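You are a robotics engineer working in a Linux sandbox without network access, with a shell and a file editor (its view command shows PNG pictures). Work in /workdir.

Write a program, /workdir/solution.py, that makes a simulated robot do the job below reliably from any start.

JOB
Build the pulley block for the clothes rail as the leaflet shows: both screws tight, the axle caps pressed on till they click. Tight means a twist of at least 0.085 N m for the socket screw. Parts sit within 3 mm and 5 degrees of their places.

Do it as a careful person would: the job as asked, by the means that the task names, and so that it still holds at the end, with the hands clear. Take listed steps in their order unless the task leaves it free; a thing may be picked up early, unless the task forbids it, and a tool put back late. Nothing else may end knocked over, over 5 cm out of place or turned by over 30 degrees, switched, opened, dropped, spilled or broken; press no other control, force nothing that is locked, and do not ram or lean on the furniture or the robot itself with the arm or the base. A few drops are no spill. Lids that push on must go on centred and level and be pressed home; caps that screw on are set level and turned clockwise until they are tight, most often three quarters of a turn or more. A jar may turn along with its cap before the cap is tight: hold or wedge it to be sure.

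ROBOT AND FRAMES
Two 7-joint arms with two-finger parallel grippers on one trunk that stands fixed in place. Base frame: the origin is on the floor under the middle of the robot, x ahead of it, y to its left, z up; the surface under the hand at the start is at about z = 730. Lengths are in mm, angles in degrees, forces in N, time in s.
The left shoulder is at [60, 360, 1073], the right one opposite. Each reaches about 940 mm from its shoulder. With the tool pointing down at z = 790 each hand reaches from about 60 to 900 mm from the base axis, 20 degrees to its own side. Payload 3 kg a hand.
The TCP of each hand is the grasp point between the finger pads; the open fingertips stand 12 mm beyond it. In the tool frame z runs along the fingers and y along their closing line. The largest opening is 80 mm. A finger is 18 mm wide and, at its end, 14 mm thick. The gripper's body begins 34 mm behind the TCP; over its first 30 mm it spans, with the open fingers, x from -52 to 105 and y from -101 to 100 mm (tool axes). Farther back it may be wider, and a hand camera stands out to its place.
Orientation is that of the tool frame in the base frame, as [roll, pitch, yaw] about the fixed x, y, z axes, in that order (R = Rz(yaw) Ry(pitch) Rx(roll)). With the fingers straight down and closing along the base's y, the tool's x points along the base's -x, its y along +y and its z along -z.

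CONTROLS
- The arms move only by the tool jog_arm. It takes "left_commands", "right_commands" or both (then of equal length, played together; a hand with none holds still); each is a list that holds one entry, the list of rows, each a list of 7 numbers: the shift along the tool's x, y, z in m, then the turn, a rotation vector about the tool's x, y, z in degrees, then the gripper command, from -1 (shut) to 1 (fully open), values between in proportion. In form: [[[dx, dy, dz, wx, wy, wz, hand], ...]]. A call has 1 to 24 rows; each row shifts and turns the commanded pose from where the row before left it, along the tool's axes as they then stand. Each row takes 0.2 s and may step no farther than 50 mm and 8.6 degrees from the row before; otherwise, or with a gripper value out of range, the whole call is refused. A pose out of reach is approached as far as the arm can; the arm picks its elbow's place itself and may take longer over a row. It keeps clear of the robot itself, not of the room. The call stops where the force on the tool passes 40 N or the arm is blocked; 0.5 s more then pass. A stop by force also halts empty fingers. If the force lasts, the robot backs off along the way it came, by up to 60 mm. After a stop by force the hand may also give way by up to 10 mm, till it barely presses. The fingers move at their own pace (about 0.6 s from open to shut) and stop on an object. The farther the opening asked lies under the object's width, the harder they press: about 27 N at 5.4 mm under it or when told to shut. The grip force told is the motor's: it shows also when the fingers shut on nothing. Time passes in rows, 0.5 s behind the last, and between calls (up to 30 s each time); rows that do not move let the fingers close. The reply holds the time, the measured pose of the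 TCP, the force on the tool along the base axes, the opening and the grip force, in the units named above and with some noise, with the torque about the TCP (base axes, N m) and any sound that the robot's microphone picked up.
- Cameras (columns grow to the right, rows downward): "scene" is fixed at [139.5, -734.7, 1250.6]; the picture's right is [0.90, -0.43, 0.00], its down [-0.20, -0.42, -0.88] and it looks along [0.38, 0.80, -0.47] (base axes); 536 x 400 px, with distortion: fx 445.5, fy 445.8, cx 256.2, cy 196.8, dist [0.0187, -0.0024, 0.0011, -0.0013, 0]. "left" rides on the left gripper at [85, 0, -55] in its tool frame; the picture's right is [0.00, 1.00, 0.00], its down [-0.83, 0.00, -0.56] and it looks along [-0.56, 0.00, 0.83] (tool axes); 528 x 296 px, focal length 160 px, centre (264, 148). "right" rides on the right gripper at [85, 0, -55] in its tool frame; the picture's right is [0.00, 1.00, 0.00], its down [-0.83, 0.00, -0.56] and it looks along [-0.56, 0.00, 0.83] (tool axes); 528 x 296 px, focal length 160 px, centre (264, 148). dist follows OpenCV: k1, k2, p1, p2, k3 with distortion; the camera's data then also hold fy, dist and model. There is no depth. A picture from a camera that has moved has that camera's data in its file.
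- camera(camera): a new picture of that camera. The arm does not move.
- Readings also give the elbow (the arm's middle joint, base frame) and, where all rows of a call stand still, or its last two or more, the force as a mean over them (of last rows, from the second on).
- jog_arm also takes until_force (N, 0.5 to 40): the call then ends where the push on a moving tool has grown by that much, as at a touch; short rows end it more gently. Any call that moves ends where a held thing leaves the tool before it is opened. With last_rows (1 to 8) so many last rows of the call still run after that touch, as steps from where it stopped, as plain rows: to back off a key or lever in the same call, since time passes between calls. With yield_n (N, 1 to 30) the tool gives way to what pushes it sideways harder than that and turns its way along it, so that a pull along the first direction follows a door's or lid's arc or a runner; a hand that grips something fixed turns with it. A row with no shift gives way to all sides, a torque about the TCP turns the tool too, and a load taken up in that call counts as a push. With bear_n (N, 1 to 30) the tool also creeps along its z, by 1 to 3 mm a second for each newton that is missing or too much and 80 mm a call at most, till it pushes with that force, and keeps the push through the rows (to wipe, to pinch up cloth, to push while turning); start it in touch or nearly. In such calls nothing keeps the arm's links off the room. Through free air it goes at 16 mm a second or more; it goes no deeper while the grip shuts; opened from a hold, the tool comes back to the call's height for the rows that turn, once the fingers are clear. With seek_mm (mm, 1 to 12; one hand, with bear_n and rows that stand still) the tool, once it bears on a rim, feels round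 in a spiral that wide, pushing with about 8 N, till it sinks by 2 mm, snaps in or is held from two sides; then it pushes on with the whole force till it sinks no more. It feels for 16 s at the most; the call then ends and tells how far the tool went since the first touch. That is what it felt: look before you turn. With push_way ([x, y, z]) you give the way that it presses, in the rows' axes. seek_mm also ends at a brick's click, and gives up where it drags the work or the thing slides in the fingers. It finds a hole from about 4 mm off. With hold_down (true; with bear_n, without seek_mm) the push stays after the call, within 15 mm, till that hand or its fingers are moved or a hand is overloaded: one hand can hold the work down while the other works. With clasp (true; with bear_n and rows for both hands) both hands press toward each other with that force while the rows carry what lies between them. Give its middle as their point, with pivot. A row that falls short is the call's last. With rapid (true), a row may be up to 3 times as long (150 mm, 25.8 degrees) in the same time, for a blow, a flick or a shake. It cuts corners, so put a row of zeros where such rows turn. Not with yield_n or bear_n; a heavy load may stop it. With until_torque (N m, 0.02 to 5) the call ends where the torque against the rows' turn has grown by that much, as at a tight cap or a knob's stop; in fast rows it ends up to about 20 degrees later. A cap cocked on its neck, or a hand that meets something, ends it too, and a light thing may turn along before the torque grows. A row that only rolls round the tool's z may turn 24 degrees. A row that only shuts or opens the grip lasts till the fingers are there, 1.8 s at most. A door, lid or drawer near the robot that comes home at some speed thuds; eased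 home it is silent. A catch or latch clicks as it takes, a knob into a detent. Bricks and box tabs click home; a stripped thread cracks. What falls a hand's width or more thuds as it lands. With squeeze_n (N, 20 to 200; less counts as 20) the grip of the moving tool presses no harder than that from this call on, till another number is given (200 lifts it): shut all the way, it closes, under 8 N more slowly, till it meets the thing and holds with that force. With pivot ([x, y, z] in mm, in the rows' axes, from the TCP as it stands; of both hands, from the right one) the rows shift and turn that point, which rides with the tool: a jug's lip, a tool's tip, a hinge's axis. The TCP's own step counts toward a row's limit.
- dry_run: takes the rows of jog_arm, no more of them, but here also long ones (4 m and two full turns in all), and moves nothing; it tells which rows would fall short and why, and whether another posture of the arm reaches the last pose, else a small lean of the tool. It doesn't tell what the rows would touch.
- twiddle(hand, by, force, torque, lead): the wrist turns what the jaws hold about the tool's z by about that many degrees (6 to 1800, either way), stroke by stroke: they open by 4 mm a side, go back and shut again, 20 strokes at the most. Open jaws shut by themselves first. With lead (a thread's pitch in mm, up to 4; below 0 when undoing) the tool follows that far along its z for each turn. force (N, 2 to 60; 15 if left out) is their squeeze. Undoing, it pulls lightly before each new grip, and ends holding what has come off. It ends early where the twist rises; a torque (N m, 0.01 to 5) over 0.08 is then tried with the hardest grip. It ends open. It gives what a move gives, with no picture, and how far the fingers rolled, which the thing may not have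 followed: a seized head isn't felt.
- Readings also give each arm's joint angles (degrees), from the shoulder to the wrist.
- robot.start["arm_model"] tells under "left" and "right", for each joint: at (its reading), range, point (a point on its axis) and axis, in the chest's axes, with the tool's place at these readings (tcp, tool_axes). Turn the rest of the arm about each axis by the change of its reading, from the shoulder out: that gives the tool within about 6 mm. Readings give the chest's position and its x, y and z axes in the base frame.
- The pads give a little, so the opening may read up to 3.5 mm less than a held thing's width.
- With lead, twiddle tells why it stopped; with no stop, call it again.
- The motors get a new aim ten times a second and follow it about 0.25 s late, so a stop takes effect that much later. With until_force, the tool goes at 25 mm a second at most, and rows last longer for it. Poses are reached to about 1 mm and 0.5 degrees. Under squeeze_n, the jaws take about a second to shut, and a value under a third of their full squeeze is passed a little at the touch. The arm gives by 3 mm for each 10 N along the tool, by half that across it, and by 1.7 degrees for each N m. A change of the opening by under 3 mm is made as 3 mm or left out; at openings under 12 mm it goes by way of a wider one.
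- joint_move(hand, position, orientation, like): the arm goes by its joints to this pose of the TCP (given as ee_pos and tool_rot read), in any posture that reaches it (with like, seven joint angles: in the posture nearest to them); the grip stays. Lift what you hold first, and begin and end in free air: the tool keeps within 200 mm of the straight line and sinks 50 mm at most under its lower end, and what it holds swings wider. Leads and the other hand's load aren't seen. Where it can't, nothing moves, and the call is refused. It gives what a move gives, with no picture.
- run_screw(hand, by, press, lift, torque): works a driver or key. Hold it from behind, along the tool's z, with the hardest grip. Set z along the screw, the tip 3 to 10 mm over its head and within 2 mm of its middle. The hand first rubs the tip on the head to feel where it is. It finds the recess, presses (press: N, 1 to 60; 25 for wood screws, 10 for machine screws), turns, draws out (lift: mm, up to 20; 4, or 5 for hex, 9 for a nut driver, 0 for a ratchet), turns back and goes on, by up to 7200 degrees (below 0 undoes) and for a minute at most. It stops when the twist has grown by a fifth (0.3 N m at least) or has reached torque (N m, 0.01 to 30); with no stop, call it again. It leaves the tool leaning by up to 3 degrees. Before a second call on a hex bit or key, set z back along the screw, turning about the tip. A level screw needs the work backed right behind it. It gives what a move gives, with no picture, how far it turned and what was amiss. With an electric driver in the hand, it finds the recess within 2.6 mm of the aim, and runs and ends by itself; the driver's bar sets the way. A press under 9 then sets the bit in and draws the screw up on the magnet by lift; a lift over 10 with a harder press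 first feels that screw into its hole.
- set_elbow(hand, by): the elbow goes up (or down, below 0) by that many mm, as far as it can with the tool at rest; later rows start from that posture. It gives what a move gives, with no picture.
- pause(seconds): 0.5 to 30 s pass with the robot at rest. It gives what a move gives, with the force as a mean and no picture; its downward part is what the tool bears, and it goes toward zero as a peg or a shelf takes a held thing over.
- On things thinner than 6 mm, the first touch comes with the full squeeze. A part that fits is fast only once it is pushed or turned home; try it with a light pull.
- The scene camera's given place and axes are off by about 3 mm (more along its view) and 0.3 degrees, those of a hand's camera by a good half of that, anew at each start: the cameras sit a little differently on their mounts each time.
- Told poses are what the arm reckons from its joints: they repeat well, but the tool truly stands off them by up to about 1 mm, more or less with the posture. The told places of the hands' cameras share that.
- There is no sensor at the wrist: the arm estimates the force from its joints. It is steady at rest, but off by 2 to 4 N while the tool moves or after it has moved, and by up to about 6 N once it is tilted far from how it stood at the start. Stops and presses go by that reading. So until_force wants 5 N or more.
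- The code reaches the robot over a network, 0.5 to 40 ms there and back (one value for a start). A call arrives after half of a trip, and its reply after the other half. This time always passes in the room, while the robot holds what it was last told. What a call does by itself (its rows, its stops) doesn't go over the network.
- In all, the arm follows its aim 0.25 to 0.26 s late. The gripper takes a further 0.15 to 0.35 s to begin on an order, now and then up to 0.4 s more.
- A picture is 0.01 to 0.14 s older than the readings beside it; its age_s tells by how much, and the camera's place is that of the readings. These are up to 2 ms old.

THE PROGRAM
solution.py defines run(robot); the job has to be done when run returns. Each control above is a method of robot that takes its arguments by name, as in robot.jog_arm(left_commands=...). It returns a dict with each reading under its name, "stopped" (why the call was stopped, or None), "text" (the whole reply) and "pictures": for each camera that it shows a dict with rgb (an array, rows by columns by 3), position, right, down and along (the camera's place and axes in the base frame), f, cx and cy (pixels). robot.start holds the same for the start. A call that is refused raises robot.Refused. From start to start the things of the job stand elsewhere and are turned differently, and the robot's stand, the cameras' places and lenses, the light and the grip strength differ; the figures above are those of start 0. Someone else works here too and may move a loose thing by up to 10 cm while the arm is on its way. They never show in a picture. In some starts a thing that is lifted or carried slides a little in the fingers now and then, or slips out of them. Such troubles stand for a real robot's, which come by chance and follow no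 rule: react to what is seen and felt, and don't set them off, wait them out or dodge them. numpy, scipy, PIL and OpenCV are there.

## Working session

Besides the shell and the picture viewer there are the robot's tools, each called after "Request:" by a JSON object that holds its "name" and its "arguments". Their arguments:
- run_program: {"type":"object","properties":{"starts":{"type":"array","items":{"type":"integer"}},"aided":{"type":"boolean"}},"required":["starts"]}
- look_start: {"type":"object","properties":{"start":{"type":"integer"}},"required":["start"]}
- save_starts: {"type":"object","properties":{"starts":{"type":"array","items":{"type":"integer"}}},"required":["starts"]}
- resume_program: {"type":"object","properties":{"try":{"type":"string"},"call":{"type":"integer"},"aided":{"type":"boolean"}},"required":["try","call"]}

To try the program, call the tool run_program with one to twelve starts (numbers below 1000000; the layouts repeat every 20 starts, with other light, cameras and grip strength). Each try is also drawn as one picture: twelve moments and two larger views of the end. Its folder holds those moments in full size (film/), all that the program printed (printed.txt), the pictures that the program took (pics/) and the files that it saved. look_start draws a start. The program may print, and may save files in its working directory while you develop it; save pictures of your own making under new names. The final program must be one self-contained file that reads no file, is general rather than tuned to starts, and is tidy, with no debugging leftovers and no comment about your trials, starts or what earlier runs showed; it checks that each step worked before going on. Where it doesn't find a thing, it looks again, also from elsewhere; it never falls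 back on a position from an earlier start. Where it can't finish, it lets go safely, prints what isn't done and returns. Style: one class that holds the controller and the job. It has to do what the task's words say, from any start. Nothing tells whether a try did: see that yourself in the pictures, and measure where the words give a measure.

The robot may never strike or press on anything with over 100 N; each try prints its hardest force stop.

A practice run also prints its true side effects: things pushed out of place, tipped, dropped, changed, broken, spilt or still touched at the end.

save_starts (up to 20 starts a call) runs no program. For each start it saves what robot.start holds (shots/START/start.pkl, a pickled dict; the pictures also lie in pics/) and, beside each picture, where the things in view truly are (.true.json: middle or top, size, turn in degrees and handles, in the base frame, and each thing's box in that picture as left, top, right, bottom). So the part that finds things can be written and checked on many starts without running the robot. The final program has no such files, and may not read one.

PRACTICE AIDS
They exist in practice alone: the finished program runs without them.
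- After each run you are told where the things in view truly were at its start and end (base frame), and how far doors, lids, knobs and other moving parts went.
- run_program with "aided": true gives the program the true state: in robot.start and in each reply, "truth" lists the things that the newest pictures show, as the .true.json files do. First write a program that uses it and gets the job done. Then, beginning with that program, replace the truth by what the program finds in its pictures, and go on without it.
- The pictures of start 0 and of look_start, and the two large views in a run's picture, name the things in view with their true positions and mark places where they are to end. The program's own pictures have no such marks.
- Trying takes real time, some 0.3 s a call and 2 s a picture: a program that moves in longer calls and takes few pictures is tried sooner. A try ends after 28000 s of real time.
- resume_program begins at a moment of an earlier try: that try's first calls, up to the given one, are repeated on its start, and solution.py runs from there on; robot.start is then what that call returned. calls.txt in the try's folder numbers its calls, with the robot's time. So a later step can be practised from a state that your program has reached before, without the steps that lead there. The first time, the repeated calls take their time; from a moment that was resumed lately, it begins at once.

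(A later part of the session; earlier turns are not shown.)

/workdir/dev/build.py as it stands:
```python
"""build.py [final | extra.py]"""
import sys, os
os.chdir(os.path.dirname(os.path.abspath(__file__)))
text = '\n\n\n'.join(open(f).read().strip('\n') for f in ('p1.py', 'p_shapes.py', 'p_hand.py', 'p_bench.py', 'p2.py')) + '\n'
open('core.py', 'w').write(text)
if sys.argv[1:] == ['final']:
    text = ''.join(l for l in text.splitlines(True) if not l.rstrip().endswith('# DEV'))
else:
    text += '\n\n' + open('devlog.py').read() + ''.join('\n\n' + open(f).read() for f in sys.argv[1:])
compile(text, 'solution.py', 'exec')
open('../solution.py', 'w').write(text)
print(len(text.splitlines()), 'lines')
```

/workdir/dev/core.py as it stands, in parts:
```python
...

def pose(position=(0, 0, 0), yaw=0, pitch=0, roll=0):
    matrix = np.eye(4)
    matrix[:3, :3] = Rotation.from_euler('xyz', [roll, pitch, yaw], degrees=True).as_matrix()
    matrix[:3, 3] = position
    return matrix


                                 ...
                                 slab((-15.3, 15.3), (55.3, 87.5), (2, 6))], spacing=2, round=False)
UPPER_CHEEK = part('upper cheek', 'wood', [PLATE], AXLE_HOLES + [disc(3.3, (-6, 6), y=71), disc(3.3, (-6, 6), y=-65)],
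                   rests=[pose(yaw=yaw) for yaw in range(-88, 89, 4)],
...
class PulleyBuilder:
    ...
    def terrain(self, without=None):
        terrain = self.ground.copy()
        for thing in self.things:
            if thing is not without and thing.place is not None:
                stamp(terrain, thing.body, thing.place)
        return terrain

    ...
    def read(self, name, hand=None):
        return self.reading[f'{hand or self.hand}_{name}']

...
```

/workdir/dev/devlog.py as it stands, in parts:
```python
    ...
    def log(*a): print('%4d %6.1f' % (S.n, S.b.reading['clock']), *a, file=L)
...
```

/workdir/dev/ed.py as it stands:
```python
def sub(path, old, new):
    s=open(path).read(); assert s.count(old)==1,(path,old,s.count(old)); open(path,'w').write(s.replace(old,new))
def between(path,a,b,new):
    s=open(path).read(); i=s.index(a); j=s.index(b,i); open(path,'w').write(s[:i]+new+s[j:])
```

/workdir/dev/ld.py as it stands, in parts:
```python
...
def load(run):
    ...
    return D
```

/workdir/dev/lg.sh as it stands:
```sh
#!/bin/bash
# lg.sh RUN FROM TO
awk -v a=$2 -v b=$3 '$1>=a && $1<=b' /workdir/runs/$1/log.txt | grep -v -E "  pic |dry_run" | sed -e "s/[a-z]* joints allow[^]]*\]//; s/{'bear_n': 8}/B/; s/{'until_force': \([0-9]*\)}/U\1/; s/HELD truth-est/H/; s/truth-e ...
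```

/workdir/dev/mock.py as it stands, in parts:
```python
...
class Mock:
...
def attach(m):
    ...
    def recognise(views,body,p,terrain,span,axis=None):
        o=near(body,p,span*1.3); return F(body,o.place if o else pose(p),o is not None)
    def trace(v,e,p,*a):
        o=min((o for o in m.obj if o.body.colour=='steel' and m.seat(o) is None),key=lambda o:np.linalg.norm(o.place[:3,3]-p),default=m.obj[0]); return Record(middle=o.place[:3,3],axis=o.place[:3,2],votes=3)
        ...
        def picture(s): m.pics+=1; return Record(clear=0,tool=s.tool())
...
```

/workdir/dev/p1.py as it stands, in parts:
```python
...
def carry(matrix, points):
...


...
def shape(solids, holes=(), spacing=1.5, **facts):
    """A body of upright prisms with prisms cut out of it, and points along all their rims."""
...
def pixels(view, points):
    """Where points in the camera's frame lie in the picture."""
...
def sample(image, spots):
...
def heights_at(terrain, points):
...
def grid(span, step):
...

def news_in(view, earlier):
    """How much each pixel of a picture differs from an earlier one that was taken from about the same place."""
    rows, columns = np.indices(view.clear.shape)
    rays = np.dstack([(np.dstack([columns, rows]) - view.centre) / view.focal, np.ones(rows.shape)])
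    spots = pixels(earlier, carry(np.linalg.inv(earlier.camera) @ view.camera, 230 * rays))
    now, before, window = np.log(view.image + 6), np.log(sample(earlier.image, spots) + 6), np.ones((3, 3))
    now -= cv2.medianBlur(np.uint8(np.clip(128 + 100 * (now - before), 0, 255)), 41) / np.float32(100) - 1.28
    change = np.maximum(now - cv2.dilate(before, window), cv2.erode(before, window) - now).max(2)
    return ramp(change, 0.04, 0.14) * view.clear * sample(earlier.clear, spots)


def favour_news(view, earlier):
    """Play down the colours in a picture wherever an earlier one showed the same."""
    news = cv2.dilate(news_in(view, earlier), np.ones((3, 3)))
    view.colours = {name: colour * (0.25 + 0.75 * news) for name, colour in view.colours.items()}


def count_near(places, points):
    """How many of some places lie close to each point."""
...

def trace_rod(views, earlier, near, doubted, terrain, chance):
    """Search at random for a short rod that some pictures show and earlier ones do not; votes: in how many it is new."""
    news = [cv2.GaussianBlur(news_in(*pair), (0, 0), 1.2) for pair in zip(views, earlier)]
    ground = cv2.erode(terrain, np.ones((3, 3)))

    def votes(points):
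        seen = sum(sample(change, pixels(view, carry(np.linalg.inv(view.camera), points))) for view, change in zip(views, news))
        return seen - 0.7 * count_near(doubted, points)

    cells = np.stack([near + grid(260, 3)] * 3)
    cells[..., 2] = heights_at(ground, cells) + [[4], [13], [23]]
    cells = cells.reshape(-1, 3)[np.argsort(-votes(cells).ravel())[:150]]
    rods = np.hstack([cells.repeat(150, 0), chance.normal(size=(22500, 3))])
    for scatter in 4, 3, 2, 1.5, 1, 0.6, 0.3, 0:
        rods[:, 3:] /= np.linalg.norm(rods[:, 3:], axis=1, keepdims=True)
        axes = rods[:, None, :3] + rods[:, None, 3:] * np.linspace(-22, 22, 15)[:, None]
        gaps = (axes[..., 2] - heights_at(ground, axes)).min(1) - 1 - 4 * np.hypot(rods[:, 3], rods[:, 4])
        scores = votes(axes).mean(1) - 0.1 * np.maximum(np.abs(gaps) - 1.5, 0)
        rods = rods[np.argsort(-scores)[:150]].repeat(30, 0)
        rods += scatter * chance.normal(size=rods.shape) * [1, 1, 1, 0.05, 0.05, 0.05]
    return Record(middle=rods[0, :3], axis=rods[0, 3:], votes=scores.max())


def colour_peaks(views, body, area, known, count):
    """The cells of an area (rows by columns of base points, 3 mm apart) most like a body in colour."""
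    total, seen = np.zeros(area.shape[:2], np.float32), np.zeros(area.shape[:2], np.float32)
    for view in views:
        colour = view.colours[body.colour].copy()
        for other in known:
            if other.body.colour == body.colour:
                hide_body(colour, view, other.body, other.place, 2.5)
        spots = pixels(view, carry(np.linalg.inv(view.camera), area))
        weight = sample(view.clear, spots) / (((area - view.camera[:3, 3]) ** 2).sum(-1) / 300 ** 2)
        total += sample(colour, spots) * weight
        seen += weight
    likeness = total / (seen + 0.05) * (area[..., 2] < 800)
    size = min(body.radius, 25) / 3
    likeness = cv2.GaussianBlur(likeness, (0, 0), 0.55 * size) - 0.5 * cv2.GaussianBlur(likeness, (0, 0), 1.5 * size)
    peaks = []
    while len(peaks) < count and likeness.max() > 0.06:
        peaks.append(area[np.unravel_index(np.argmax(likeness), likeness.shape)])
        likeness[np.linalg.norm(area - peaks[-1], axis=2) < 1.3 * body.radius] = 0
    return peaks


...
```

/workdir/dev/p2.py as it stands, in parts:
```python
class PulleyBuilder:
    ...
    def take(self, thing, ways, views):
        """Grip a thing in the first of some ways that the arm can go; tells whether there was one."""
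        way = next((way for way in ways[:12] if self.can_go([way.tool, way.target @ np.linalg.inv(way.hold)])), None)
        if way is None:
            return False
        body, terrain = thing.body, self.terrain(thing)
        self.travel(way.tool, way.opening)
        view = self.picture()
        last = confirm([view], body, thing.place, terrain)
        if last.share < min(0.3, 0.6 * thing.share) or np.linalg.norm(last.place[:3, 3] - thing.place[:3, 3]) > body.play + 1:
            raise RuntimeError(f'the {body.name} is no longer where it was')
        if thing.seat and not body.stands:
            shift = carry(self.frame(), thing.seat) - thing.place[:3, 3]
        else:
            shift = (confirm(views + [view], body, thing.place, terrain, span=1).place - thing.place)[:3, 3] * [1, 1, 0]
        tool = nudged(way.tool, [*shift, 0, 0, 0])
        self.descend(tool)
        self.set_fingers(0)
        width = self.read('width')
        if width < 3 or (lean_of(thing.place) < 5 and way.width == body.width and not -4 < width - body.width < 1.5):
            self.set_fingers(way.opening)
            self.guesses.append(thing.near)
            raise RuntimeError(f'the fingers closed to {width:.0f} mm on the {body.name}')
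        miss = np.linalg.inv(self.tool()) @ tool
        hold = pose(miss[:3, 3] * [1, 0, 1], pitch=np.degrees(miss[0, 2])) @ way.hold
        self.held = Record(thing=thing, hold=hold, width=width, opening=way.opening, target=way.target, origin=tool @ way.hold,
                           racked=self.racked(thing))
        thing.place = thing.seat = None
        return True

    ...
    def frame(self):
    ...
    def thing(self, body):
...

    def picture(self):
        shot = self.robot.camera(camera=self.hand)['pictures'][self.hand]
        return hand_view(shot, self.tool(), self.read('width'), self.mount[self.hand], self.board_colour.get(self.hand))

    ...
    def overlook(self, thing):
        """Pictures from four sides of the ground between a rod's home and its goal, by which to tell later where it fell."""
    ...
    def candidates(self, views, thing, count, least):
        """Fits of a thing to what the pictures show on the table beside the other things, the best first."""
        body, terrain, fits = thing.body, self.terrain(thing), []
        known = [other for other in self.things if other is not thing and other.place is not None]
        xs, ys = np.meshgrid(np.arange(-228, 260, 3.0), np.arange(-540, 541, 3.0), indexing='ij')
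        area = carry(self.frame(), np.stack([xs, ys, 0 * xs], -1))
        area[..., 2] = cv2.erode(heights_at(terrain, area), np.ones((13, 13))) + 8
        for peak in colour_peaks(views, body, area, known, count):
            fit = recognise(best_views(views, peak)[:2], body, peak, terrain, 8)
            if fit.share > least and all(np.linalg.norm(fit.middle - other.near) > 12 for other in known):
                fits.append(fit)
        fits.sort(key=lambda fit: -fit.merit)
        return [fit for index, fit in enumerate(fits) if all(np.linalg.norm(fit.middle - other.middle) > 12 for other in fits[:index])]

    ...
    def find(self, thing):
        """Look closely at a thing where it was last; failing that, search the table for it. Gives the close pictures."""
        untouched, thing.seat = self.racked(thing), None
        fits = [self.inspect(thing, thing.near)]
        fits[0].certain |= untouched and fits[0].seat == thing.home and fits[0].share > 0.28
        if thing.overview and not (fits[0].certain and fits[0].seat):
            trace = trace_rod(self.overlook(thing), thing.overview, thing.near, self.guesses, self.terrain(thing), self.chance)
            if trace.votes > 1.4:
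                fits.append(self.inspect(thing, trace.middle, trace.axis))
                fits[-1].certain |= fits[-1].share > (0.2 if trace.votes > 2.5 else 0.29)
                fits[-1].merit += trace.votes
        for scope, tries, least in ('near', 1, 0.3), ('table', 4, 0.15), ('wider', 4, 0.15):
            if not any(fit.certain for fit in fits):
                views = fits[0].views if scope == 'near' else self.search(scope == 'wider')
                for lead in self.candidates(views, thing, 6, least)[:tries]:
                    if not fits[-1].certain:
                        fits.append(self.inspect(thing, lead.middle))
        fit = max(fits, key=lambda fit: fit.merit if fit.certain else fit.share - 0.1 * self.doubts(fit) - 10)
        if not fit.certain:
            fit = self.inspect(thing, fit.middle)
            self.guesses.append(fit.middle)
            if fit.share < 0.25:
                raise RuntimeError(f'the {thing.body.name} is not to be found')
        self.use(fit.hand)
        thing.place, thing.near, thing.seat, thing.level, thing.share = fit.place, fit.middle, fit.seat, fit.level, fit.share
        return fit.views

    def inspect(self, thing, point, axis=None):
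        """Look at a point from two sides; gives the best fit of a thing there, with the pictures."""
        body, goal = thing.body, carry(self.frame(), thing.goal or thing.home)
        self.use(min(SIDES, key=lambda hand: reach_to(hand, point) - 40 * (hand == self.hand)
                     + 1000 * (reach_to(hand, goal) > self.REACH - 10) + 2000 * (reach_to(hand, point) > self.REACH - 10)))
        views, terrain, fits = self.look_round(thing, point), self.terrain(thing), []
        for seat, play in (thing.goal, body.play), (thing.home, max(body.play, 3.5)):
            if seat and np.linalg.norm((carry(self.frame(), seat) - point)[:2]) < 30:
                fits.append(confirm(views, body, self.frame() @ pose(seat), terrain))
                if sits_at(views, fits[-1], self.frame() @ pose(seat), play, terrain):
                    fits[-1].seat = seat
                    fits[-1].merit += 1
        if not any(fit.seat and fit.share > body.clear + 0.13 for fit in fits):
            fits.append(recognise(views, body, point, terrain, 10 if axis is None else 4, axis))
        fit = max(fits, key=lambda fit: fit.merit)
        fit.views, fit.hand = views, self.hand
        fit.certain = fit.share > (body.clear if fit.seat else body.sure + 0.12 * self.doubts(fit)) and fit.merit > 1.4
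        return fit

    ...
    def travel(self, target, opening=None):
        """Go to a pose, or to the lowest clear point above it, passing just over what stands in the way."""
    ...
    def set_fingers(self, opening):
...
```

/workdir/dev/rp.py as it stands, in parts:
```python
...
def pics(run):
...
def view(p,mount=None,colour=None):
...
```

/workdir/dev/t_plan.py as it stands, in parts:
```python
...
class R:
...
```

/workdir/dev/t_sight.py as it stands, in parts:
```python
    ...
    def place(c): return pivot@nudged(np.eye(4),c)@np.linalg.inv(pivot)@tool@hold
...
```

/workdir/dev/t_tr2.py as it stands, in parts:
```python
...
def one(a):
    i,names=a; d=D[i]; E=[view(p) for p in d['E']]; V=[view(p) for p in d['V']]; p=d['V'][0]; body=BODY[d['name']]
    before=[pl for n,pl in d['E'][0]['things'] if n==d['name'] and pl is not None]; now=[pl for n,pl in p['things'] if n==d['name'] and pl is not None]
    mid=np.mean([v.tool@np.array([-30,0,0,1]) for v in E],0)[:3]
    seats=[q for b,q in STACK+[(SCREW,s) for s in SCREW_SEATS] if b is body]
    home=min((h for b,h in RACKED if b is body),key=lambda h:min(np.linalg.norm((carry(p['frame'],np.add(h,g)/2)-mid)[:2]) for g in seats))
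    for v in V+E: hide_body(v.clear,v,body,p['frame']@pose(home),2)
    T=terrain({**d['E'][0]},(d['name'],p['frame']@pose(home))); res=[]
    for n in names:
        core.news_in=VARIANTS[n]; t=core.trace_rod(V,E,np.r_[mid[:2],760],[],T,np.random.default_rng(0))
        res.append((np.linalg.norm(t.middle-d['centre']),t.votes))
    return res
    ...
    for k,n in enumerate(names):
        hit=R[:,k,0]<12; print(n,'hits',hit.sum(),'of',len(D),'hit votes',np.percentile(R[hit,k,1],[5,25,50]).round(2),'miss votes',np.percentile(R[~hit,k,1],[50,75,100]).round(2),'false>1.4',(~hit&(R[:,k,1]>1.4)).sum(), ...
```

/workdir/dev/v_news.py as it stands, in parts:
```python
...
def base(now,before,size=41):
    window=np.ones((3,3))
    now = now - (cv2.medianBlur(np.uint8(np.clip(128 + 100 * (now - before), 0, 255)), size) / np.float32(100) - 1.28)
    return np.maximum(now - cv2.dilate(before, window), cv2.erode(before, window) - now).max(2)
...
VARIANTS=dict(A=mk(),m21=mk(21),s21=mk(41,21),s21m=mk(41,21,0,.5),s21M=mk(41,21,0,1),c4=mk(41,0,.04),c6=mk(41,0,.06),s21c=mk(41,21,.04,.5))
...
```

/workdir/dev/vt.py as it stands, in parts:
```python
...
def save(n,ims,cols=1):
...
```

```bash
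cd /workdir/dev; cat > /tmp/e.py <<'EOF'
from ed import *
sub('p1.py', '''def news_in(view, earlier):
    """How much each pixel of a picture differs from an earlier one that was taken from about the same place."""''',
'''def news_in(view, earlier, size):
    """How much each pixel of a picture differs from an earlier one from the same place; what fills a window of some size is shade."""''')
sub('p1.py', "0, 255)), 41) / np.float32(100)", "0, 255)), size) / np.float32(100)")
sub('p1.py', "news_in(view, earlier), np.ones", "news_in(view, earlier, 41), np.ones")
between('p1.py', 'def trace_rod', 'def colour_peaks', '''def newness(views, earlier, doubted):
    """A function that tells for any points in how many of the pictures something thin has appeared there."""
    news = [cv2.GaussianBlur(news_in(*pair, 19), (0, 0), 1.2) for pair in zip(views, earlier)]

    def votes(points):
        seen = sum(sample(change, pixels(view, carry(np.linalg.inv(view.camera), points))) for view, change in zip(views, news))
        return seen - 0.7 * count_near(doubted, points)
    return votes


def along_rod(middle, axis):
    return middle[..., None, :] + axis[..., None, :] * np.linspace(-22, 22, 15)[:, None]


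def trace_rod(votes, near, terrain, chance, LEAN=0.02):
    """Search at random for the short rod with the most votes that stands or has both its halves borne by the terrain."""
    ground = cv2.erode(terrain, np.ones((3, 3)))
    cells = np.stack([near + grid(260, 3)] * 3)
    cells[..., 2] = heights_at(ground, cells) + [[4], [13], [23]]
    cells = cells.reshape(-1, 3)[np.argsort(-votes(cells).ravel())[:150]]
    rods = np.hstack([cells.repeat(150, 0), chance.normal(size=(22500, 3))])
    for scatter in 4, 3, 2, 1.5, 1, 0.6, 0.3, 0:
        rods[:, 3:] /= np.linalg.norm(rods[:, 3:], axis=1, keepdims=True)
        axes, flat = along_rod(rods[:, :3], rods[:, 3:]), np.hypot(rods[:, 3], rods[:, 4])
        gaps = axes[..., 2] - heights_at(ground, axes) - 1 - 4 * flat[:, None]
        unborne = np.clip(np.maximum(gaps[:, :7].min(1), gaps[:, 8:].min(1)), 0, 15) * (flat > 0.2)
        scores = votes(axes).mean(1) - 0.1 * np.maximum(np.abs(gaps.min(1)) - 1.5, 0) - LEAN * unborne
        rods = rods[np.argsort(-scores)[:150]].repeat(30, 0)
        rods += scatter * chance.normal(size=rods.shape) * [1, 1, 1, 0.05, 0.05, 0.05]
    return Record(middle=rods[0, :3], axis=rods[0, 3:], votes=scores.max())


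''')
sub('t_tr2.py', "core.news_in=VARIANTS[n]; t=core.trace_rod(V,E,np.r_[mid[:2],760],[],T,np.random.default_rng(0))", "t=core.trace_rod(newness(V,E,[]),np.r_[mid[:2],760],T,np.random.default_rng(0),float(n))")
sub('t_tr2.py', "hit=R[:,k,0]<12;", "hit=R[:,k,0]<12; print((R[:,k,0]<5).sum(),(R[:,k,0]<25).sum(),end=' ');")
EOF
cat ed.py; PYTHONPATH=. python3 /tmp/e.py; grep -n "def colour_peaks" p1.py; python3 build.py; time timeout 570 python3 t_tr2.py 0 0.015 0.03 0.06
```

```text
def sub(path, old, new):
    s=open(path).read(); assert s.count(old)==1,(path,old,s.count(old)); open(path,'w').write(s.replace(old,new))
def between(path,a,b,new):
    s=open(path).read(); i=s.index(a); j=s.index(b,i); open(path,'w').write(s[:i]+new+s[j:])
427:def colour_peaks(views, body, area, known, count):
1535 lines
95 116 0 hits 106 of 122 hit votes [1.7 2.3 2.7] miss votes [2.  2.6 3.4] false>1.4 16 hit>1.4 106
97 116 0.015 hits 109 of 122 hit votes [1.7 2.2 2.7] miss votes [2.1 2.4 3.4] false>1.4 13 hit>1.4 108
102 117 0.03 hits 112 of 122 hit votes [1.6 2.2 2.7] miss votes [2.  2.4 3.4] false>1.4 10 hit>1.4 111
102 117 0.06 hits 114 of 122 hit votes [1.6 2.2 2.6] miss votes [1.9 2.3 3.4] false>1.4 8 hit>1.4 113
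real	1m50.857s
user	3m22.063s
sys	0m5.647s
```

```bash
cd /workdir/dev; cat > /tmp/e.py <<'EOF'
from ed import *
sub('p1.py', ", LEAN=0.02):", "):")
sub('p1.py', "LEAN * unborne", "0.05 * unborne")
between('p2.py', "        if thing.overview and not (fits[0].certain and fits[0].seat):", "        for scope, tries, least in", '''        if thing.overview and not (fits[0].certain and (fits[0].seat or fits[0].merit > 5)):
            self.follow_trace(thing, fits)
''')
sub('p2.py', '''    def inspect(self, thing, point, axis=None):
''', '''    def follow_trace(self, thing, fits):
        """Add to the fits of a rod the one where the ground has changed, and credit each with the change at its place."""
        votes = newness(self.overlook(thing), thing.overview, self.guesses)
        trace = trace_rod(votes, thing.near, self.terrain(thing), self.chance)
        if trace.votes > 1.3:
            fits.append(self.inspect(thing, trace.middle, trace.axis))
        for fit in fits:
            backing = votes(along_rod(fit.middle, fit.place[:3, 2])).mean()
            fit.certain |= backing > 1.1 and fit.share > (0.2 if backing > 2.2 else 0.29)
            fit.merit += 1.5 * backing

    def inspect(self, thing, point, axis=None):
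''')
sub('p2.py', '''            fits.append(recognise(views, body, point, terrain, 10 if axis is None else 4, axis))
        fit = max(fits, key=lambda fit: fit.merit)
''', '''            fits.append(recognise(views, body, point, terrain, 10 if axis is None else 20))
            if axis is not None:
                fits[-1].merit -= 1.1
                fits.append(recognise(views, body, point, terrain, 4, axis))
        fit = max(fits, key=lambda fit: fit.merit)
''')
sub('p2.py', '''        """Look at a point from two sides; gives the best fit of a thing there, with the pictures."""''',
 '''        """Look at a point from two sides; gives the best fit of a thing there, with the pictures. A likely axis is favoured."""''')
sub('p2.py', '''        self.travel(way.tool, way.opening)
        view = self.picture()
''', '''        self.travel(way.tool, way.opening)
        self.guesses.append(thing.near)
        view = self.picture()
''')
sub('p2.py', '''            self.set_fingers(way.opening)
            self.guesses.append(thing.near)
            raise RuntimeError(f'the fingers closed to {width:.0f} mm on the {body.name}')
''', '''            self.set_fingers(way.opening)
            raise RuntimeError(f'the fingers closed to {width:.0f} mm on the {body.name}')
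        self.guesses.pop()
''')
sub('mock.py', "    def trace(v,e,p,*a):", "    core.newness=lambda *a:(lambda p:np.full(p.shape[:-1],2.))\n    def trace(v,p,*a):")
EOF
PYTHONPATH=. python3 /tmp/e.py; python3 build.py x_drill3.py; timeout 500 python3 smoke.py 3 | tail -4
cat > t_back.py <<'EOF'
from rp import *
D=pickle.load(open('/tmp/traces.pkl','rb')); print(D[0]['V'][0]['truth'][0].keys())
EOF
python3 t_back.py; cd ..; for s in 253 254 256 259 263; do n=$(grep -n "did not get through" runs/033_start$s/log.txt | head -1 | cut -d: -f2 | awk '{print $1}'); echo == $s; grep -E "^ *($((n-4))|$((n-3))|$((n-2))) " runs/033_start$s/log.txt | grep -v -E "pic|confirm" | sed 's/  */ /g; s/HELD.*yaw [-0-9]*//; s/ F \[.*w / w /' | cut -c1-210; done
```

```text
1571 lines
 146  268.6 DROP socket screw 10 13
 148  272.4 SNAG RuntimeError('DRILL the socket screw slipped')
 283  572.3 END cpu 17

dict_keys(['name', 'centre', 'size', 'yaw', 'tilt', 'foot_top_z'])
== 253
 724 1168.2 jog l 1 [441.7 91.4 827.5] [ 18.6 -20. 0.1] w 25.5  
 725 1173.5 jog l 24 [ 515.6 -147.2 913.5] [-101.9 50.8 0.3] w 25.5  
 726 1175.2 jog l 9 [ 527.2 -188.2 920.2] [-122.9 62.8 -0.3] w 5: the arm would meet the other arm; shor
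== 254
 361 568.5 jog l 14 [388.4 273.3 800.6] [-161.9 -0. 0.2] w 24.0 
 362 568.5 recognise 2 axle [410.7 286.4 746.5] moved lean 90 share 0.27 merit -0.6 [(59, -1.0), (42, -1.4), (43, -1.5)] truth-est [ 65.3 -262.4 22.5] tilt 0 yaw -89 0.8s
 363 572.6 jog l 11 [325.5 242.7 804. ] [-121.4 11.3 0. ] w 6: the arm would meet the robot's body; s
== 256
 116 195.0 jog l 2 [449.1 114.9 784.8] [-105. -0.2 0.1] w 9.2 stops so far: 1, the hardest at 40 N
 116 195.0 ways 760 ('cost 2', array([-105.1, -0. , 0. ]), array([-105.1, -0. , 0. ]), 'lean 0')
 116 195.0 INSERT left 
 116 195.0 SIGHT left 
 117 195.8 jog l 1 [448.8 114.9 812.2] [-105. -0.1 0. ] w 1.9  stops so far: 1, the hardest at 40 N
 117 195.8 SNAG RuntimeError('the axle slipped from the fingers')
 117 195.8 FIT left axle (0, 25, 769)
 117 195.8 FIND left axle
 118 196.3 jog l 6 [449.2 113.8 813.5] [-103.9 -0.1 -0. ] w 1 (left hand): the held thing left the tool; the command
== 259
 495 824.8 jog l 1 [491. 47.6 823.9] [-26.9 -19.9 -0.2] w 25.0  
 496 830.1 jog l 24 [ 528.1 -181.3 898.1] [-135.9 60.3 0.2] w 24: the arm would meet the other arm; sh
 497 830.8 jog l 5 [ 527.9 -181.5 898.2] [-135.9 60.2 0.2] w 1: the arm would meet the other arm; shor
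== 263
 321 512.5 recognise 2 socket screw [ 146.3 -127.2 744.1] moved lean 59 share 0.11 merit -3.3 [(112, -4.2)] truth-est [208.7 177.2 1.9] tilt 86 yaw 105 0.0s
 322 513.4 jog r 1 [156.6 -94.7 812.9] [69.7 0.1 -0.1] w 25.0 
 323 514.3 jog r 16 [ 177. -133.4 835.2] [61.9 -0.1 0.1] w 2: joint 4 at its end (1 is at the shoul
```

```bash
cd /workdir; f() { n=$(grep -n "DROP $2" runs/$1/log.txt | head -1 | cut -d: -f2 | awk '{print $1}'); dev/lg.sh $1 $n $((n+$3)) 170 | grep -E "trace|SNAG|SWEEP|SET_DOWN|ways [1-9]|confirm 1|INSERT" | sed 's/\[(.*)\] T/T/; s/ truth-est.*//; s/ axle//; s/moved \[[^]]*\]//; s/RuntimeError//; s/ways.*lean/way lean/' | cut -c1-120 | head -$4; }; f 033_start254 axle 400 34; python3 - <<'EOF'
import pickle
P=pickle.load(open('/workdir/runs/033_start254/pics.pkl','rb')); last=None
for p in P:
    if p['n']<470:
        c=[(t['centre'],t['tilt']) for t in p['truth'] if t['name']=='axle' and abs(t['centre'][0]-395)>2]
        if c and c!=last: print(p['n'],c); last=c
EOF
```

```text
 78 132.2 SNAG ('DRILL the slipped')
 91 153.2 trace [408.8 141.1 763.5] lean 22 yaw 98 score 3.60 T [-2.8 -5.1 1.5] tilt 0 yaw -90
 98 160.9 confirm 1 [407.2 135.6 763.1]  lean 27 share 0.62 merit 3.5 T [-1.2 0.4 1.9] tilt 0 yaw -90
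 100 164.4 way lean 80')
 100 164.4 SET_DOWN left 
 120 204.6 trace [321. 120.1 762.7] lean 45 yaw 118 score 2.83 T [155. -96.1 6.3] tilt 0 yaw -89
 157 262.8 confirm 1 [480. 41.7 774.5]  lean 38 share 0.45 merit 1.9 T [-4. -17.7 -5.5] tilt 0 yaw -89
 157 262.8 SNAG ('the is no longer where it was')
 170 284.6 trace [321.2 119.6 761.7] lean 47 yaw -61 score 2.77 T [154.8 -95.6 7.3] tilt 0 yaw -89
 177 292.9 confirm 1 [477. 32.1 776.6]  share 0.64 merit 3.9 T [-1. -8.1 -7.6] tilt 0 yaw -89
 177 292.9 SNAG ('the is no longer where it was')
 191 311.3 trace [320.4 120.8 763.5] lean 42 yaw -53 score 2.87 T [155.6 -96.8 5.5] tilt 0 yaw -89
 227 367.8 confirm 1 [564.8 279.6 750.8]  lean 50 share 0.25 merit -0.4 T [-88.8 -255.6 18.2] tilt 0 yaw -89
 227 367.8 SNAG ('the is no longer where it was')
 240 389.4 trace [320.4 121.6 763.9] lean 40 yaw -55 score 2.90 T [155.6 -97.6 5.1] tilt 0 yaw -89
 247 399.4 confirm 1 [562.2 279.7 752.2]  lean 50 share 0.39 merit 0.9 T [-86.2 -255.7 16.8] tilt 0 yaw -89
 250 403.8 SNAG ('the fingers closed to 0 mm on the')
 264 424.3 trace [319.8 137.8 762.5] lean 32 yaw 94 score 2.93 T [156.2 -113.8 6.5] tilt 0 yaw -89
 309 476.1 way lean 85')
 309 476.1 SWEEP left
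 325 508.5 trace [320.8 121.3 764.7] lean 36 yaw 121 score 2.85 T [155.2 -97.3 4.3] tilt 0 yaw -89
 365 578.1 SNAG ('the left hand did not get through')
 378 598.3 trace [320.3 118.9 762.5] lean 46 yaw -59 score 2.77 T [155.7 -94.9 6.5] tilt 0 yaw -89
 413 654.0 confirm 1 [350.4 -122.2 747.4]  lean 90 share 0.68 merit 4.0 T [0.6 -0.8 -0.4] tilt 90 yaw 107
 415 657.5 way lean 0')
 415 657.5 INSERT right 
 433 688.7 confirm 1 [395.9 165.5 768.7]  share 0.50 merit 2.0 T [-0.9 0.5 0.3] tilt 180 yaw -12
 435 692.2 way lean 0')
 435 692.2 INSERT left 
 445 706.3 confirm 1 [476.5 -25.7 768.9]  share 0.75 merit 4.6 T [-0.5 0.7 0.1] tilt 180 yaw -102
 452 713.7 confirm 1 flanged bush [420.9 117.6 750.5]  share 0.84 merit 7.8 T [-0.9 0.4 0.5] tilt 0 yaw -33
 454 717.2 way lean 0')
 454 717.2 INSERT left 
 462 727.8 confirm 1 flanged bush [476.8 23.6 762.7]  share 0.81 merit 6.1 T [-0.8 0.4 0.3] tilt 0 yaw -32
3 [([450.0, 165.0, 769.0], 0)]
49 [([475.0, 25.0, 797.0], 0)]
57 [([476.0, 24.0, 769.0], 0)]
80 [([406.0, 136.0, 765.0], 0), ([476.0, 24.0, 769.0], 0)]
108 [([351.0, -123.0, 747.0], 90), ([476.0, 24.0, 769.0], 0)]
418 [([476.0, 24.0, 769.0], 0)]
438 [([476.0, -25.0, 797.0], 180), ([476.0, 24.0, 769.0], 0)]
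445 [([476.0, -25.0, 769.0], 180), ([476.0, 25.0, 769.0], 0)]
```

```bash
cd /workdir/dev; cat > /tmp/e.py <<'EOF'
from ed import *
sub('p1.py', "def trace_rod(votes, near, terrain, chance):", "def trace_rod(votes, area, terrain, chance):")
sub('p1.py', "np.stack([near + grid(260, 3)] * 3)", "np.stack([area.reshape(-1, 3)] * 3)")
between('p2.py', "    def follow_trace(", "    def inspect(", '''    def follow_traces(self, thing, fit):
        """A fit of a rod and further ones from where the ground has changed, each credited with the change at its place."""
        votes, fits = newness(self.overlook(thing), thing.overview, self.guesses), [fit]
        for _ in range(3):
            trace = trace_rod(votes, self.area(), self.terrain(thing), self.chance)
            if trace.votes < 1.3:
                break
            fits.append(self.inspect(thing, trace.middle, trace.axis))
            fits[-1].certain |= fits[-1].share > (0.2 if trace.votes > 2.2 else 0.29) and np.linalg.norm(fits[-1].middle - trace.middle) < 12
            if fits[-1].certain:
                break
            self.guesses.append(trace.middle)
        for fit in fits:
            fit.merit += 1.5 * votes(along_rod(fit.middle, fit.place[:3, 2])).mean()
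        return fits

''')
sub('p2.py', "            self.follow_trace(thing, fits)\n", "            fits = self.follow_traces(thing, fits[0])\n")
sub('p2.py', '''        body, terrain, fits = thing.body, self.terrain(thing), []
        known = [other for other in self.things if other is not thing and other.place is not None]
        xs, ys = np.meshgrid(np.arange(-228, 260, 3.0), np.arange(-540, 541, 3.0), indexing='ij')
        area = carry(self.frame(), np.stack([xs, ys, 0 * xs], -1))
''', '''        body, terrain, area, fits = thing.body, self.terrain(thing), self.area(), []
        known = [other for other in self.things if other is not thing and other.place is not None]
''')
sub('p2.py', '''    def picture(self):
''', '''    def area(self):
        """Rows by columns of points, 3 mm apart, all over the part of the table where things can be."""
        xs, ys = np.meshgrid(np.arange(-228, 260, 3.0), np.arange(-540, 541, 3.0), indexing='ij')
        return carry(self.frame(), np.stack([xs, ys, 0 * xs], -1))

    def picture(self):
''')
sub('mock.py', "    def trace(v,p,*a):\n", "    def trace(v,p,*a):\n        p=p.mean((0,1))\n")
sub('t_tr2.py', "np.r_[mid[:2],760],T,np.random.default_rng(0),float(n))", "PulleyBuilder.area(Record(frame=lambda:p['frame'])),T,np.random.default_rng(int(n)))")
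EOF
PYTHONPATH=. python3 /tmp/e.py; python3 build.py x_drill3.py; timeout 500 python3 smoke.py 3 | tail -2;  time timeout 570 python3 t_tr2.py 0 1; python3 - <<'EOF'
import pickle,numpy as np
D=pickle.load(open('/tmp/traces.pkl','rb')); R=np.load('/tmp/R.npy')
for i,d in enumerate(D):
    if (R[i,:,0]>12).any(): print(i,d['run'][4:],d['name'][:5],d['V'][0]['n'],(np.linalg.inv(d['V'][0]['frame'])@np.r_[d['centre'],1])[:3].round(),d['tilt'],R[i,:,0].round(),R[i,0,1].round(1))
EOF
```

```text
1579 lines
 283  572.3 END cpu 17

30 start224 axle 146 [-64. 125. 765.] 0 [187. 240. 183. 183.] 3.0
53 start232 socke 282 [ 46. 100. 746.] 87 [22. 19.  6.  6.] 1.8
75 start239 axle 82 [-122.  -60.  747.] 90 [152. 152.   5.   5.] 2.6
76 start239 axle 117 [-121. -100.  747.] 90 [23. 16.  4.  4.] 2.9
77 start239 axle 160 [-121.  -99.  747.] 90 [18.  5.  4.  3.] 2.8
94 start256 socke 392 [ 12. 130. 746.] 87 [25. 24. 24. 23.] 1.6
96 start256 socke 450 [-121.   41.  746.] 86 [19.  6.  6.  6.] 1.9
99 start257 socke 329 [-47. -14. 746.] 86 [20. 19. 19. 20.] 1.9
100 start257 socke 350 [-47. -14. 746.] 86 [22. 20. 19. 20.] 1.8
103 start258 axle 121 [-139. -141.  747.] 90 [15. 15. 14.  6.] 2.5
104 start258 axle 173 [-139. -141.  747.] 90 [14. 14. 14.  7.] 2.5
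109 start260 socke 300 [-120.   56.  746.] 86 [236. 237. 237. 237.] 1.8
110 start260 socke 331 [-119.   58.  746.] 86 [240. 240. 241. 241.] 1.8
114 start262 axle 86 [-21.  25. 777.] 0 [27. 26. 27. 26.] 3.4
119 start263 socke 281 [-122.   41.  746.] 86 [19.  4.  4.  4.] 1.6
121 start263 socke 334 [-121.    1.  746.] 86 [197. 197. 197. 197.] 2.1multiprocessing.pool.RemoteTraceback: 
"""
Traceback (most recent call last):
  File "/workdir/dev/t_tr2.py", line 15, in one
    t=core.trace_rod(newness(V,E,[]),PulleyBuilder.area(Record(frame=lambda:p['frame'])),T,np.random.default_rng(int(n)))
  File "/workdir/dev/core.py", line 414, in trace_rod
    cells = cells.reshape(-1, 3)[np.argsort(-votes(cells).ravel())[:150]]
                                             ~~~~~^^^^^^^
  File "/workdir/dev/core.py", line 400, in votes
    seen = sum(sample(change, pixels(view, carry(np.linalg.inv(view.camera), points))) for view, change in zip(views, news))
  File "/workdir/dev/core.py", line 400, in <genexpr>
    seen = sum(sample(change, pixels(view, carry(np.linalg.inv(view.camera), points))) for view, change in zip(views, news))
               ~~~~~~^^^^^^^^^^^^^^^^^^^^^^^^^^^^^^^^^^^^^^^^^^^^^^^^^^^^^^^^^^^^^^^^^
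  File "/workdir/dev/core.py", line 127, in sample
    values = cv2.remap(image, flat, None, cv2.INTER_LINEAR, borderMode=cv2.BORDER_CONSTANT)
cv2.error: OpenCV(4.12.0) /io/opencv/modules/imgproc/src/imgwarp.cpp:1713: error: (-215:Assertion failed) dst.cols < SHRT_MAX && dst.rows < SHRT_MAX && src.cols < SHRT_MAX && src.rows < SHRT_MAX in function 'remap'

"""

The above exception was the direct cause of the following exception:

Traceback (most recent call last):
  File "/workdir/dev/t_tr2.py", line 20, in <module>
    R=np.array(Pool(2).map(one,[(i,names) for i in range(len(D))])); np.save('/tmp/R.npy',R)
               ~~~~~~~~~~~^^^^^^^^^^^^^^^^^^^^^^^^^^^^^^^^^^^^^^^^
cv2.error: OpenCV(4.12.0) /io/opencv/modules/imgproc/src/imgwarp.cpp:1713: error: (-215:Assertion failed) dst.cols < SHRT_MAX && dst.rows < SHRT_MAX && src.cols < SHRT_MAX && src.rows < SHRT_MAX in function 'remap'


real	0m3.099s
user	0m5.338s
sys	0m0.322s
```

```bash
cd /workdir/dev; sed -n 118,136p p1.py; cat > /tmp/e.py <<'EOF'
from ed import *
sub('p1.py', """    cells = np.stack([area.reshape(-1, 3)] * 3)
    cells[..., 2] = heights_at(ground, cells) + [[4], [13], [23]]
""", """    cells = np.stack([np.dstack([area[..., :2], heights_at(ground, area) + height]) for height in (4, 13, 23)])
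""")
EOF
PYTHONPATH=. python3 /tmp/e.py; python3 build.py x_drill3.py; time timeout 570 python3 t_tr2.py 0 1 && python3 - <<'EOF'
import pickle,numpy as np
D=pickle.load(open('/tmp/traces.pkl','rb')); R=np.load('/tmp/R.npy')
for i,d in enumerate(D):
    if (R[i,:,0]>12).any(): print(i,d['run'][4:],d['name'][:5],d['V'][0]['n'],(np.linalg.inv(d['V'][0]['frame'])@np.r_[d['centre'],1])[:3].round(),d['tilt'],R[i,:,0].round(),R[i,0,1].round(1))
EOF
```

```text
def pixels(view, points):
    """Where points in the camera's frame lie in the picture."""
    return points[..., :2] / np.maximum(points[..., 2:], 1) * view.focal + view.centre


def sample(image, spots):
    if not spots.size:
        return np.zeros(spots.shape[:-1] + image.shape[2:])
    flat = spots.reshape(-1, spots.shape[-2], 2).astype(np.float32)
    values = cv2.remap(image, flat, None, cv2.INTER_LINEAR, borderMode=cv2.BORDER_CONSTANT)
    return values.reshape(spots.shape[:-1] + image.shape[2:])


def heights_at(terrain, points):
    rows = np.clip(np.rint(points[..., 0]).astype(int), 0, terrain.shape[0] - 1)
    columns = np.clip(np.rint(points[..., 1]).astype(int) + terrain.shape[1] // 2, 0, terrain.shape[1] - 1)
    return terrain[rows, columns]


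1578 lines
101 115 0 hits 110 of 122 hit votes [1.7 2.2 2.7] miss votes [2.  2.2 3.4] false>1.4 12 hit>1.4 109
101 116 1 hits 111 of 122 hit votes [1.7 2.2 2.7] miss votes [1.9 2.2 3.4] false>1.4 11 hit>1.4 110
24 start223 socke 490 [-50. 109. 746.] 87 [264. 264.] 1.6
30 start224 axle 146 [-64. 125. 765.] 0 [183. 183.] 2.8
75 start239 axle 82 [-122.  -60.  747.] 90 [153.   5.] 2.2
94 start256 socke 392 [ 12. 130. 746.] 87 [23. 23.] 1.6
99 start257 socke 329 [-47. -14. 746.] 86 [20. 19.] 1.9
100 start257 socke 350 [-47. -14. 746.] 86 [19. 20.] 1.7
103 start258 axle 121 [-139. -141.  747.] 90 [14. 14.] 2.2
104 start258 axle 173 [-139. -141.  747.] 90 [14. 14.] 2.3
109 start260 socke 300 [-120.   56.  746.] 86 [237. 237.] 1.8
110 start260 socke 331 [-119.   58.  746.] 86 [241. 241.] 1.8
114 start262 axle 86 [-21.  25. 777.] 0 [27. 27.] 3.4
121 start263 socke 334 [-121.    1.  746.] 86 [197. 197.] 2.1
real	1m6.765s
user	2m0.202s
sys	0m4.325s
```

```bash
cd /workdir; for s in 253 256; do n=$(grep -n "did not click" runs/033_start$s/log.txt | head -1 | cut -d: -f2 | awk '{print $1}'); echo == $s; awk -v a=$((n-10)) -v b=$((n+4)) '$1>=a && $1<=b' runs/033_start$s/log.txt | grep -v -E "pic|dry" | sed "s/  */ /g; s/stopped in row.*asked/STOP/; s/; the commanded[^|]*//; s/Mz [-0-9.]* //; s/truth-est/T/; s/{'until_force': \([0-9]*\)}/U\1/" | cut -c1-170; done; grep -h -c "heard" runs/033_start25[236]/log.txt;  grep -h -o "heard[^|]*" runs/03[013]_*/log.txt | sort | uniq -c
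```

```text
== 253
 840 1379.8 jog r 1 [475.8 74.4 815.7] [89.6 0.2 0.2] F [0.4, 2.6, -0.5] w 17.8 HELD T [ 0. -2.1 -0.2] tilt 0 yaw -168 
 841 1381.6 jog r 7 U6 [475.2 74.3 803.6] [89.6 0.1 -0.2] F [-0.1, 0.2, 2.6] w 17.8 HELD T [-0.4 -2. -0.1] tilt 0 yaw -168 STOP
 842 1382.3 jog r 1 [473.9 74.8 803.6] [90.1 -0.4 -0.1] F [-0.7, 0.0, 0.0] w 17.8 HELD T [-0.1 -1.6 -0.1] tilt 0 yaw -167 
 843 1383.4 jog r 3 U9 [474. 74.4 798.1] [90.1 -0.4 -0.1] F [-1.6, -1.1, 1.4] w 17.8 HELD T [-0.2 -2.2 0.4] tilt 0 yaw -167 
 844 1384.7 jog r 2 [474. 74.4 798.1] [90.1 -0.2 0.4] F [-1.4, 0.5, 1.7] w 28.0 
 844 1384.7 CHECK_SEATED right axle cap (0, 25, 792)
 845 1385.5 jog r 1 [474.3 75.1 823.3] [90. -0.2 0.4] F [-1.0, 0.8, -0.2] w 28.0 
 846 1386.7 jog r 3 [474.2 75.1 823.1] [90.1 -0.2 0.4] F [-1.0, 0.7, -0.2] w 28.0 
 847 1386.7 confirm 1 axle cap [474.5 73.8 791.7] moved [-0.5 -1.7 -0.3] lean 0 share 0.50 merit 2.3 T [ 0.5 0.2 -1.7] tilt 0 yaw -167 0.0s
 847 1386.7 PRESS right (0, 25, 792)
 848 1387.8 jog r 3 [475.1 75.3 820. ] [90.1 0.2 0.3] F [-1.3, 1.0, 1.5] w 0.0 
 849 1388.9 jog r 3 U6 [475. 75.8 812.2] [90.1 0.1 -0.2] F [-0.6, -1.2, 2.4] w 0.0 
 850 1393.4 jog r 20 U26 [475.3 76.5 809. ] [90.1 0.1 -0.4] F [-5.3, -2.9, 24.7] w 0.0 
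 850 1393.4 SNAG RuntimeError('the cap did not click')
 850 1393.4 PRESS right (0, 25, 792)
 851 1394.1 jog r 1 [474.9 75. 809.8] [90.1 0.1 -0.2] F [0.8, -0.3, 1.2] w 0.0 
 852 1394.8 jog r 1 [475.2 76.7 820.5] [90.1 0.1 -0.2] F [-1.9, 0.7, -1.0] w 0.0 
 853 1395.9 jog r 3 [475.8 76. 820.6] [90.1 0.1 -0.2] F [-0.4, 0.3, -0.7] w 0.0 
 854 1397.0 jog r 3 U6 [475.2 76.2 812.6] [90.1 -0.4 -0. ] F [-1.4, 0.0, 2.0] w 0.0 
== 256
 693 1207.0 jog r 11 [475.1 -27. 816.1] [75. 0.3 -0.2] F [0.3, 1.9, 1.3] w 18.1 HELD T [0.8 0.8 0.5] tilt 0 yaw -48 stops so far: 1, the hardest at 40 N
 694 1207.0 sight axle cap tip [ 0.3 0.7 -0. ] lean 0.2 share 0.48 T [-0.5 0. 0.5] tilt 0 yaw -48
 694 1207.0 host [ 0.1 -0.3 -0.1]
 695 1207.8 jog r 1 [475.1 -27.9 816.1] [75. 0.3 -0.2] F [0.2, 2.0, 1.5] w 18.1 HELD T [-0.5 -0.1 0.5] tilt 0 yaw -48 stops so far: 1, the hardest at 40 N
 696 1209.8 jog r 7 U6 [474.7 -27.6 798.2] [75. 0.3 -0.2] F [-0.3, 1.5, 2.0] w 18.1 HELD T [-0.1 -0.4 0.4] tilt 0 yaw -48 stops so far: 1, the hardest at 40 N
 697 1211.5 jog r 2 [474.7 -27.7 798. ] [75. 0.4 0.3] F [0.0, 1.2, 2.0] w 28.1 stops so far: 1, the hardest at 40 N
 697 1211.5 CHECK_SEATED right axle cap (0, 25, 792)
 698 1212.3 jog r 1 [474.8 -28.4 822.5] [75. 0.4 0.3] F [2.0, 1.1, 1.0] w 28.1 stops so far: 1, the hardest at 40 N
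 699 1213.4 jog r 3 [474.5 -27.9 823.3] [75. 0.4 0.3] F [1.7, 1.1, 1.2] w 28.1 stops so far: 1, the hardest at 40 N
 700 1213.4 confirm 1 axle cap [475.4 -28.4 791.8] moved [ 0.1 -1.9 -0.2] lean 0 share 0.51 merit 2.5 T [-0.4 2.4 -1.8] tilt 0 yaw -48 0.0s
 700 1213.4 PRESS right (0, 25, 792)
 701 1214.7 jog r 3 [475.4 -26.5 821. ] [75. -0.2 -0.1] F [1.4, 0.8, 1.5] w 0.0 stops so far: 1, the hardest at 40 N
 702 1215.8 jog r 3 U6 [475.7 -26.5 812.8] [75. -0.2 -0.1] F [0.8, 0.8, 1.3] w 0.0 stops so far: 1, the hardest at 40 N
 703 1220.7 jog r 21 U26 [475.9 -26. 809.2] [74.9 -0.2 -0.1] F [1.3, 1.2, 4.8] w 0.0 stops so far: 1, the hardest at 40 N | stopped in row 21 (right hand): the force on t
 703 1220.7 SNAG RuntimeError('the cap did not click')
 703 1220.7 PRESS right (0, 25, 792)
 704 1221.5 jog r 1 [474.9 -26.8 819.6] [75. -0.2 -0.1] F [1.1, 0.4, 0.9] w 0.0 stops so far: 1, the hardest at 40 N
 705 1222.6 jog r 3 [474.9 -26.4 820.7] [75. 0.4 0.3] F [0.4, 0.2, 1.4] w 0.0 stops so far: 1, the hardest at 40 N
 706 1223.8 jog r 3 U6 [474.9 -26.3 812.1] [75. 0.3 0.3] F [0.6, -0.5, 2.0] w 0.0 stops so far: 1, the hardest at 40 N
 707 1228.3 jog r 20 U32 [475.5 -25.8 809. ] [75. 0.3 0.1] F [-6.0, -4.5, 27.7] w 0.0 stops so far: 1, the hardest at 40 N
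 707 1228.3 FIT right axle cap (0, -25, 792)
 707 1228.3 FIND right axle cap
2
1
2
     16 heard: snap
     26 heard: snap 
     10 heard: thud
      1 heard: thud 
```

```bash
cd /workdir; python3 - <<'EOF'
import pickle,glob,os,re,numpy as np
for d in sorted(glob.glob('runs/0[123]*_start*')):
    if not os.path.exists(d+'/pics.pkl'): continue
    L=open(d+'/log.txt').read()
    if 'PRESS' not in L: continue
    P=pickle.load(open(d+'/pics.pkl','rb')); ax={}; cap={}
    for p in P:
        if p['frame'] is None: continue
        for t in p['truth']:
            q=np.linalg.inv(p['frame'])@np.r_[t['centre'],1]
            if abs(q[0])<3 and abs(abs(q[1])-25)<3:
                if t['name']=='axle' and abs(q[2]-769)<2: ax[int(np.sign(q[1]))]=t['tilt']
                if t['name']=='axle cap' and q[2]<796: cap.setdefault(int(np.sign(q[1])),[]).append(t['centre'][2])
    miss=[m for m in re.findall(r'PRESS \w+ \(0, (-?\d+).*?(?=PRESS|FIT|$)|(did not click)',L,re.S)]
    nc=L.count('did not click')
    if nc or any(v>90 for v in ax.values()): print(d[5:],'axle tilt',ax,'caps',{k:v[-2:] for k,v in cap.items()},'noclick',nc,'snaps',L.count('snap'))
EOF
```

```text
031_start230 axle tilt {1: 180, -1: 0} caps {1: [790.0, 790.0], -1: [792.0]} noclick 1 snaps 1
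031_start237 axle tilt {1: 180, -1: 0} caps {1: [790.0, 790.0], -1: [792.0]} noclick 1 snaps 1
033_start253 axle tilt {1: 180, -1: 0} caps {1: [790.0, 790.0], -1: [792.0]} noclick 1 snaps 1
033_start256 axle tilt {1: 180, -1: 0} caps {1: [790.0, 790.0], -1: [791.0]} noclick 1 snaps 1
```

```bash
cd /workdir/dev; cat > t_axle.py <<'EOF'
from rp import *
import glob,os
tiles=[]
for run in '031_start230','031_start237','033_start253','033_start256','033_start254':
    P=pics(run); c={0:[],180:[],90:[]}
    for p in P.values():
        if p['frame'] is None: continue
        cam=np.array(p['shot']['position'])
        for t in p['truth']:
            if t['name']=='axle' and t['tilt'] in c and not any(o['name'] in('upper cheek','flanged bush') and np.linalg.norm((np.array(o['centre'])-t['centre'])[:2])<40 for o in p['truth']):
                c[t['tilt']].append((np.linalg.norm(cam-t['centre']),p['n'],t['centre']))
    for tilt,k in (0,2),(180,2),(90,2):
        for d,n,ce in (sorted(c[tilt])+[(0,0,0)]*2)[:k]:
            if not d: tiles.append(np.zeros((220,220,3),np.uint8)); continue
            v=view(P[n]); u=pixels(v,carry(np.linalg.inv(v.camera),[ce]))[0]; s=d/160*220/70
            im=cv2.warpAffine(v.rgb,np.float32([[-s,0,110+s*u[0]],[0,-s,110+s*u[1]]]),(220,220),flags=cv2.INTER_CUBIC); im=(255*(im/255.)**.7).astype(np.uint8)
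            cv2.putText(im,'%s %d t%d d%.0f'%(run[9:],n,tilt,d),(2,12),0,.45,(255,255,0),1); tiles.append(im)
Image.fromarray(np.vstack([np.hstack(tiles[i:i+6]) for i in range(0,len(tiles),6)])).save('/tmp/ax.png')
EOF
python3 t_axle.py; grep -h -o '"name": "axle"[^}]*' ../shots/0/pics/*scene.true.json ../start0/pics/*.json 2>/dev/null | head -3; ls /tmp/*leaf* /workdir/*.png /workdir/dev/*.png 2>/dev/null | head
```

```text
"name": "axle", "centre": [395.0, 165.0, 769.0], "size": [10.0, 10.0, 46.0], "yaw": -90.0, "tilt": 0, "foot_top_z": [746.0, 792.0], "box": [186, 184, 191, 198]
"name": "axle", "centre": [450.0, 165.0, 769.0], "size": [10.0, 10.0, 46.0], "yaw": -90.0, "tilt": 0, "foot_top_z": [746.0, 792.0], "box": [209, 180, 214, 193]
/workdir/a.png
/workdir/b.png
/workdir/m0.png
/workdir/m1.png
```

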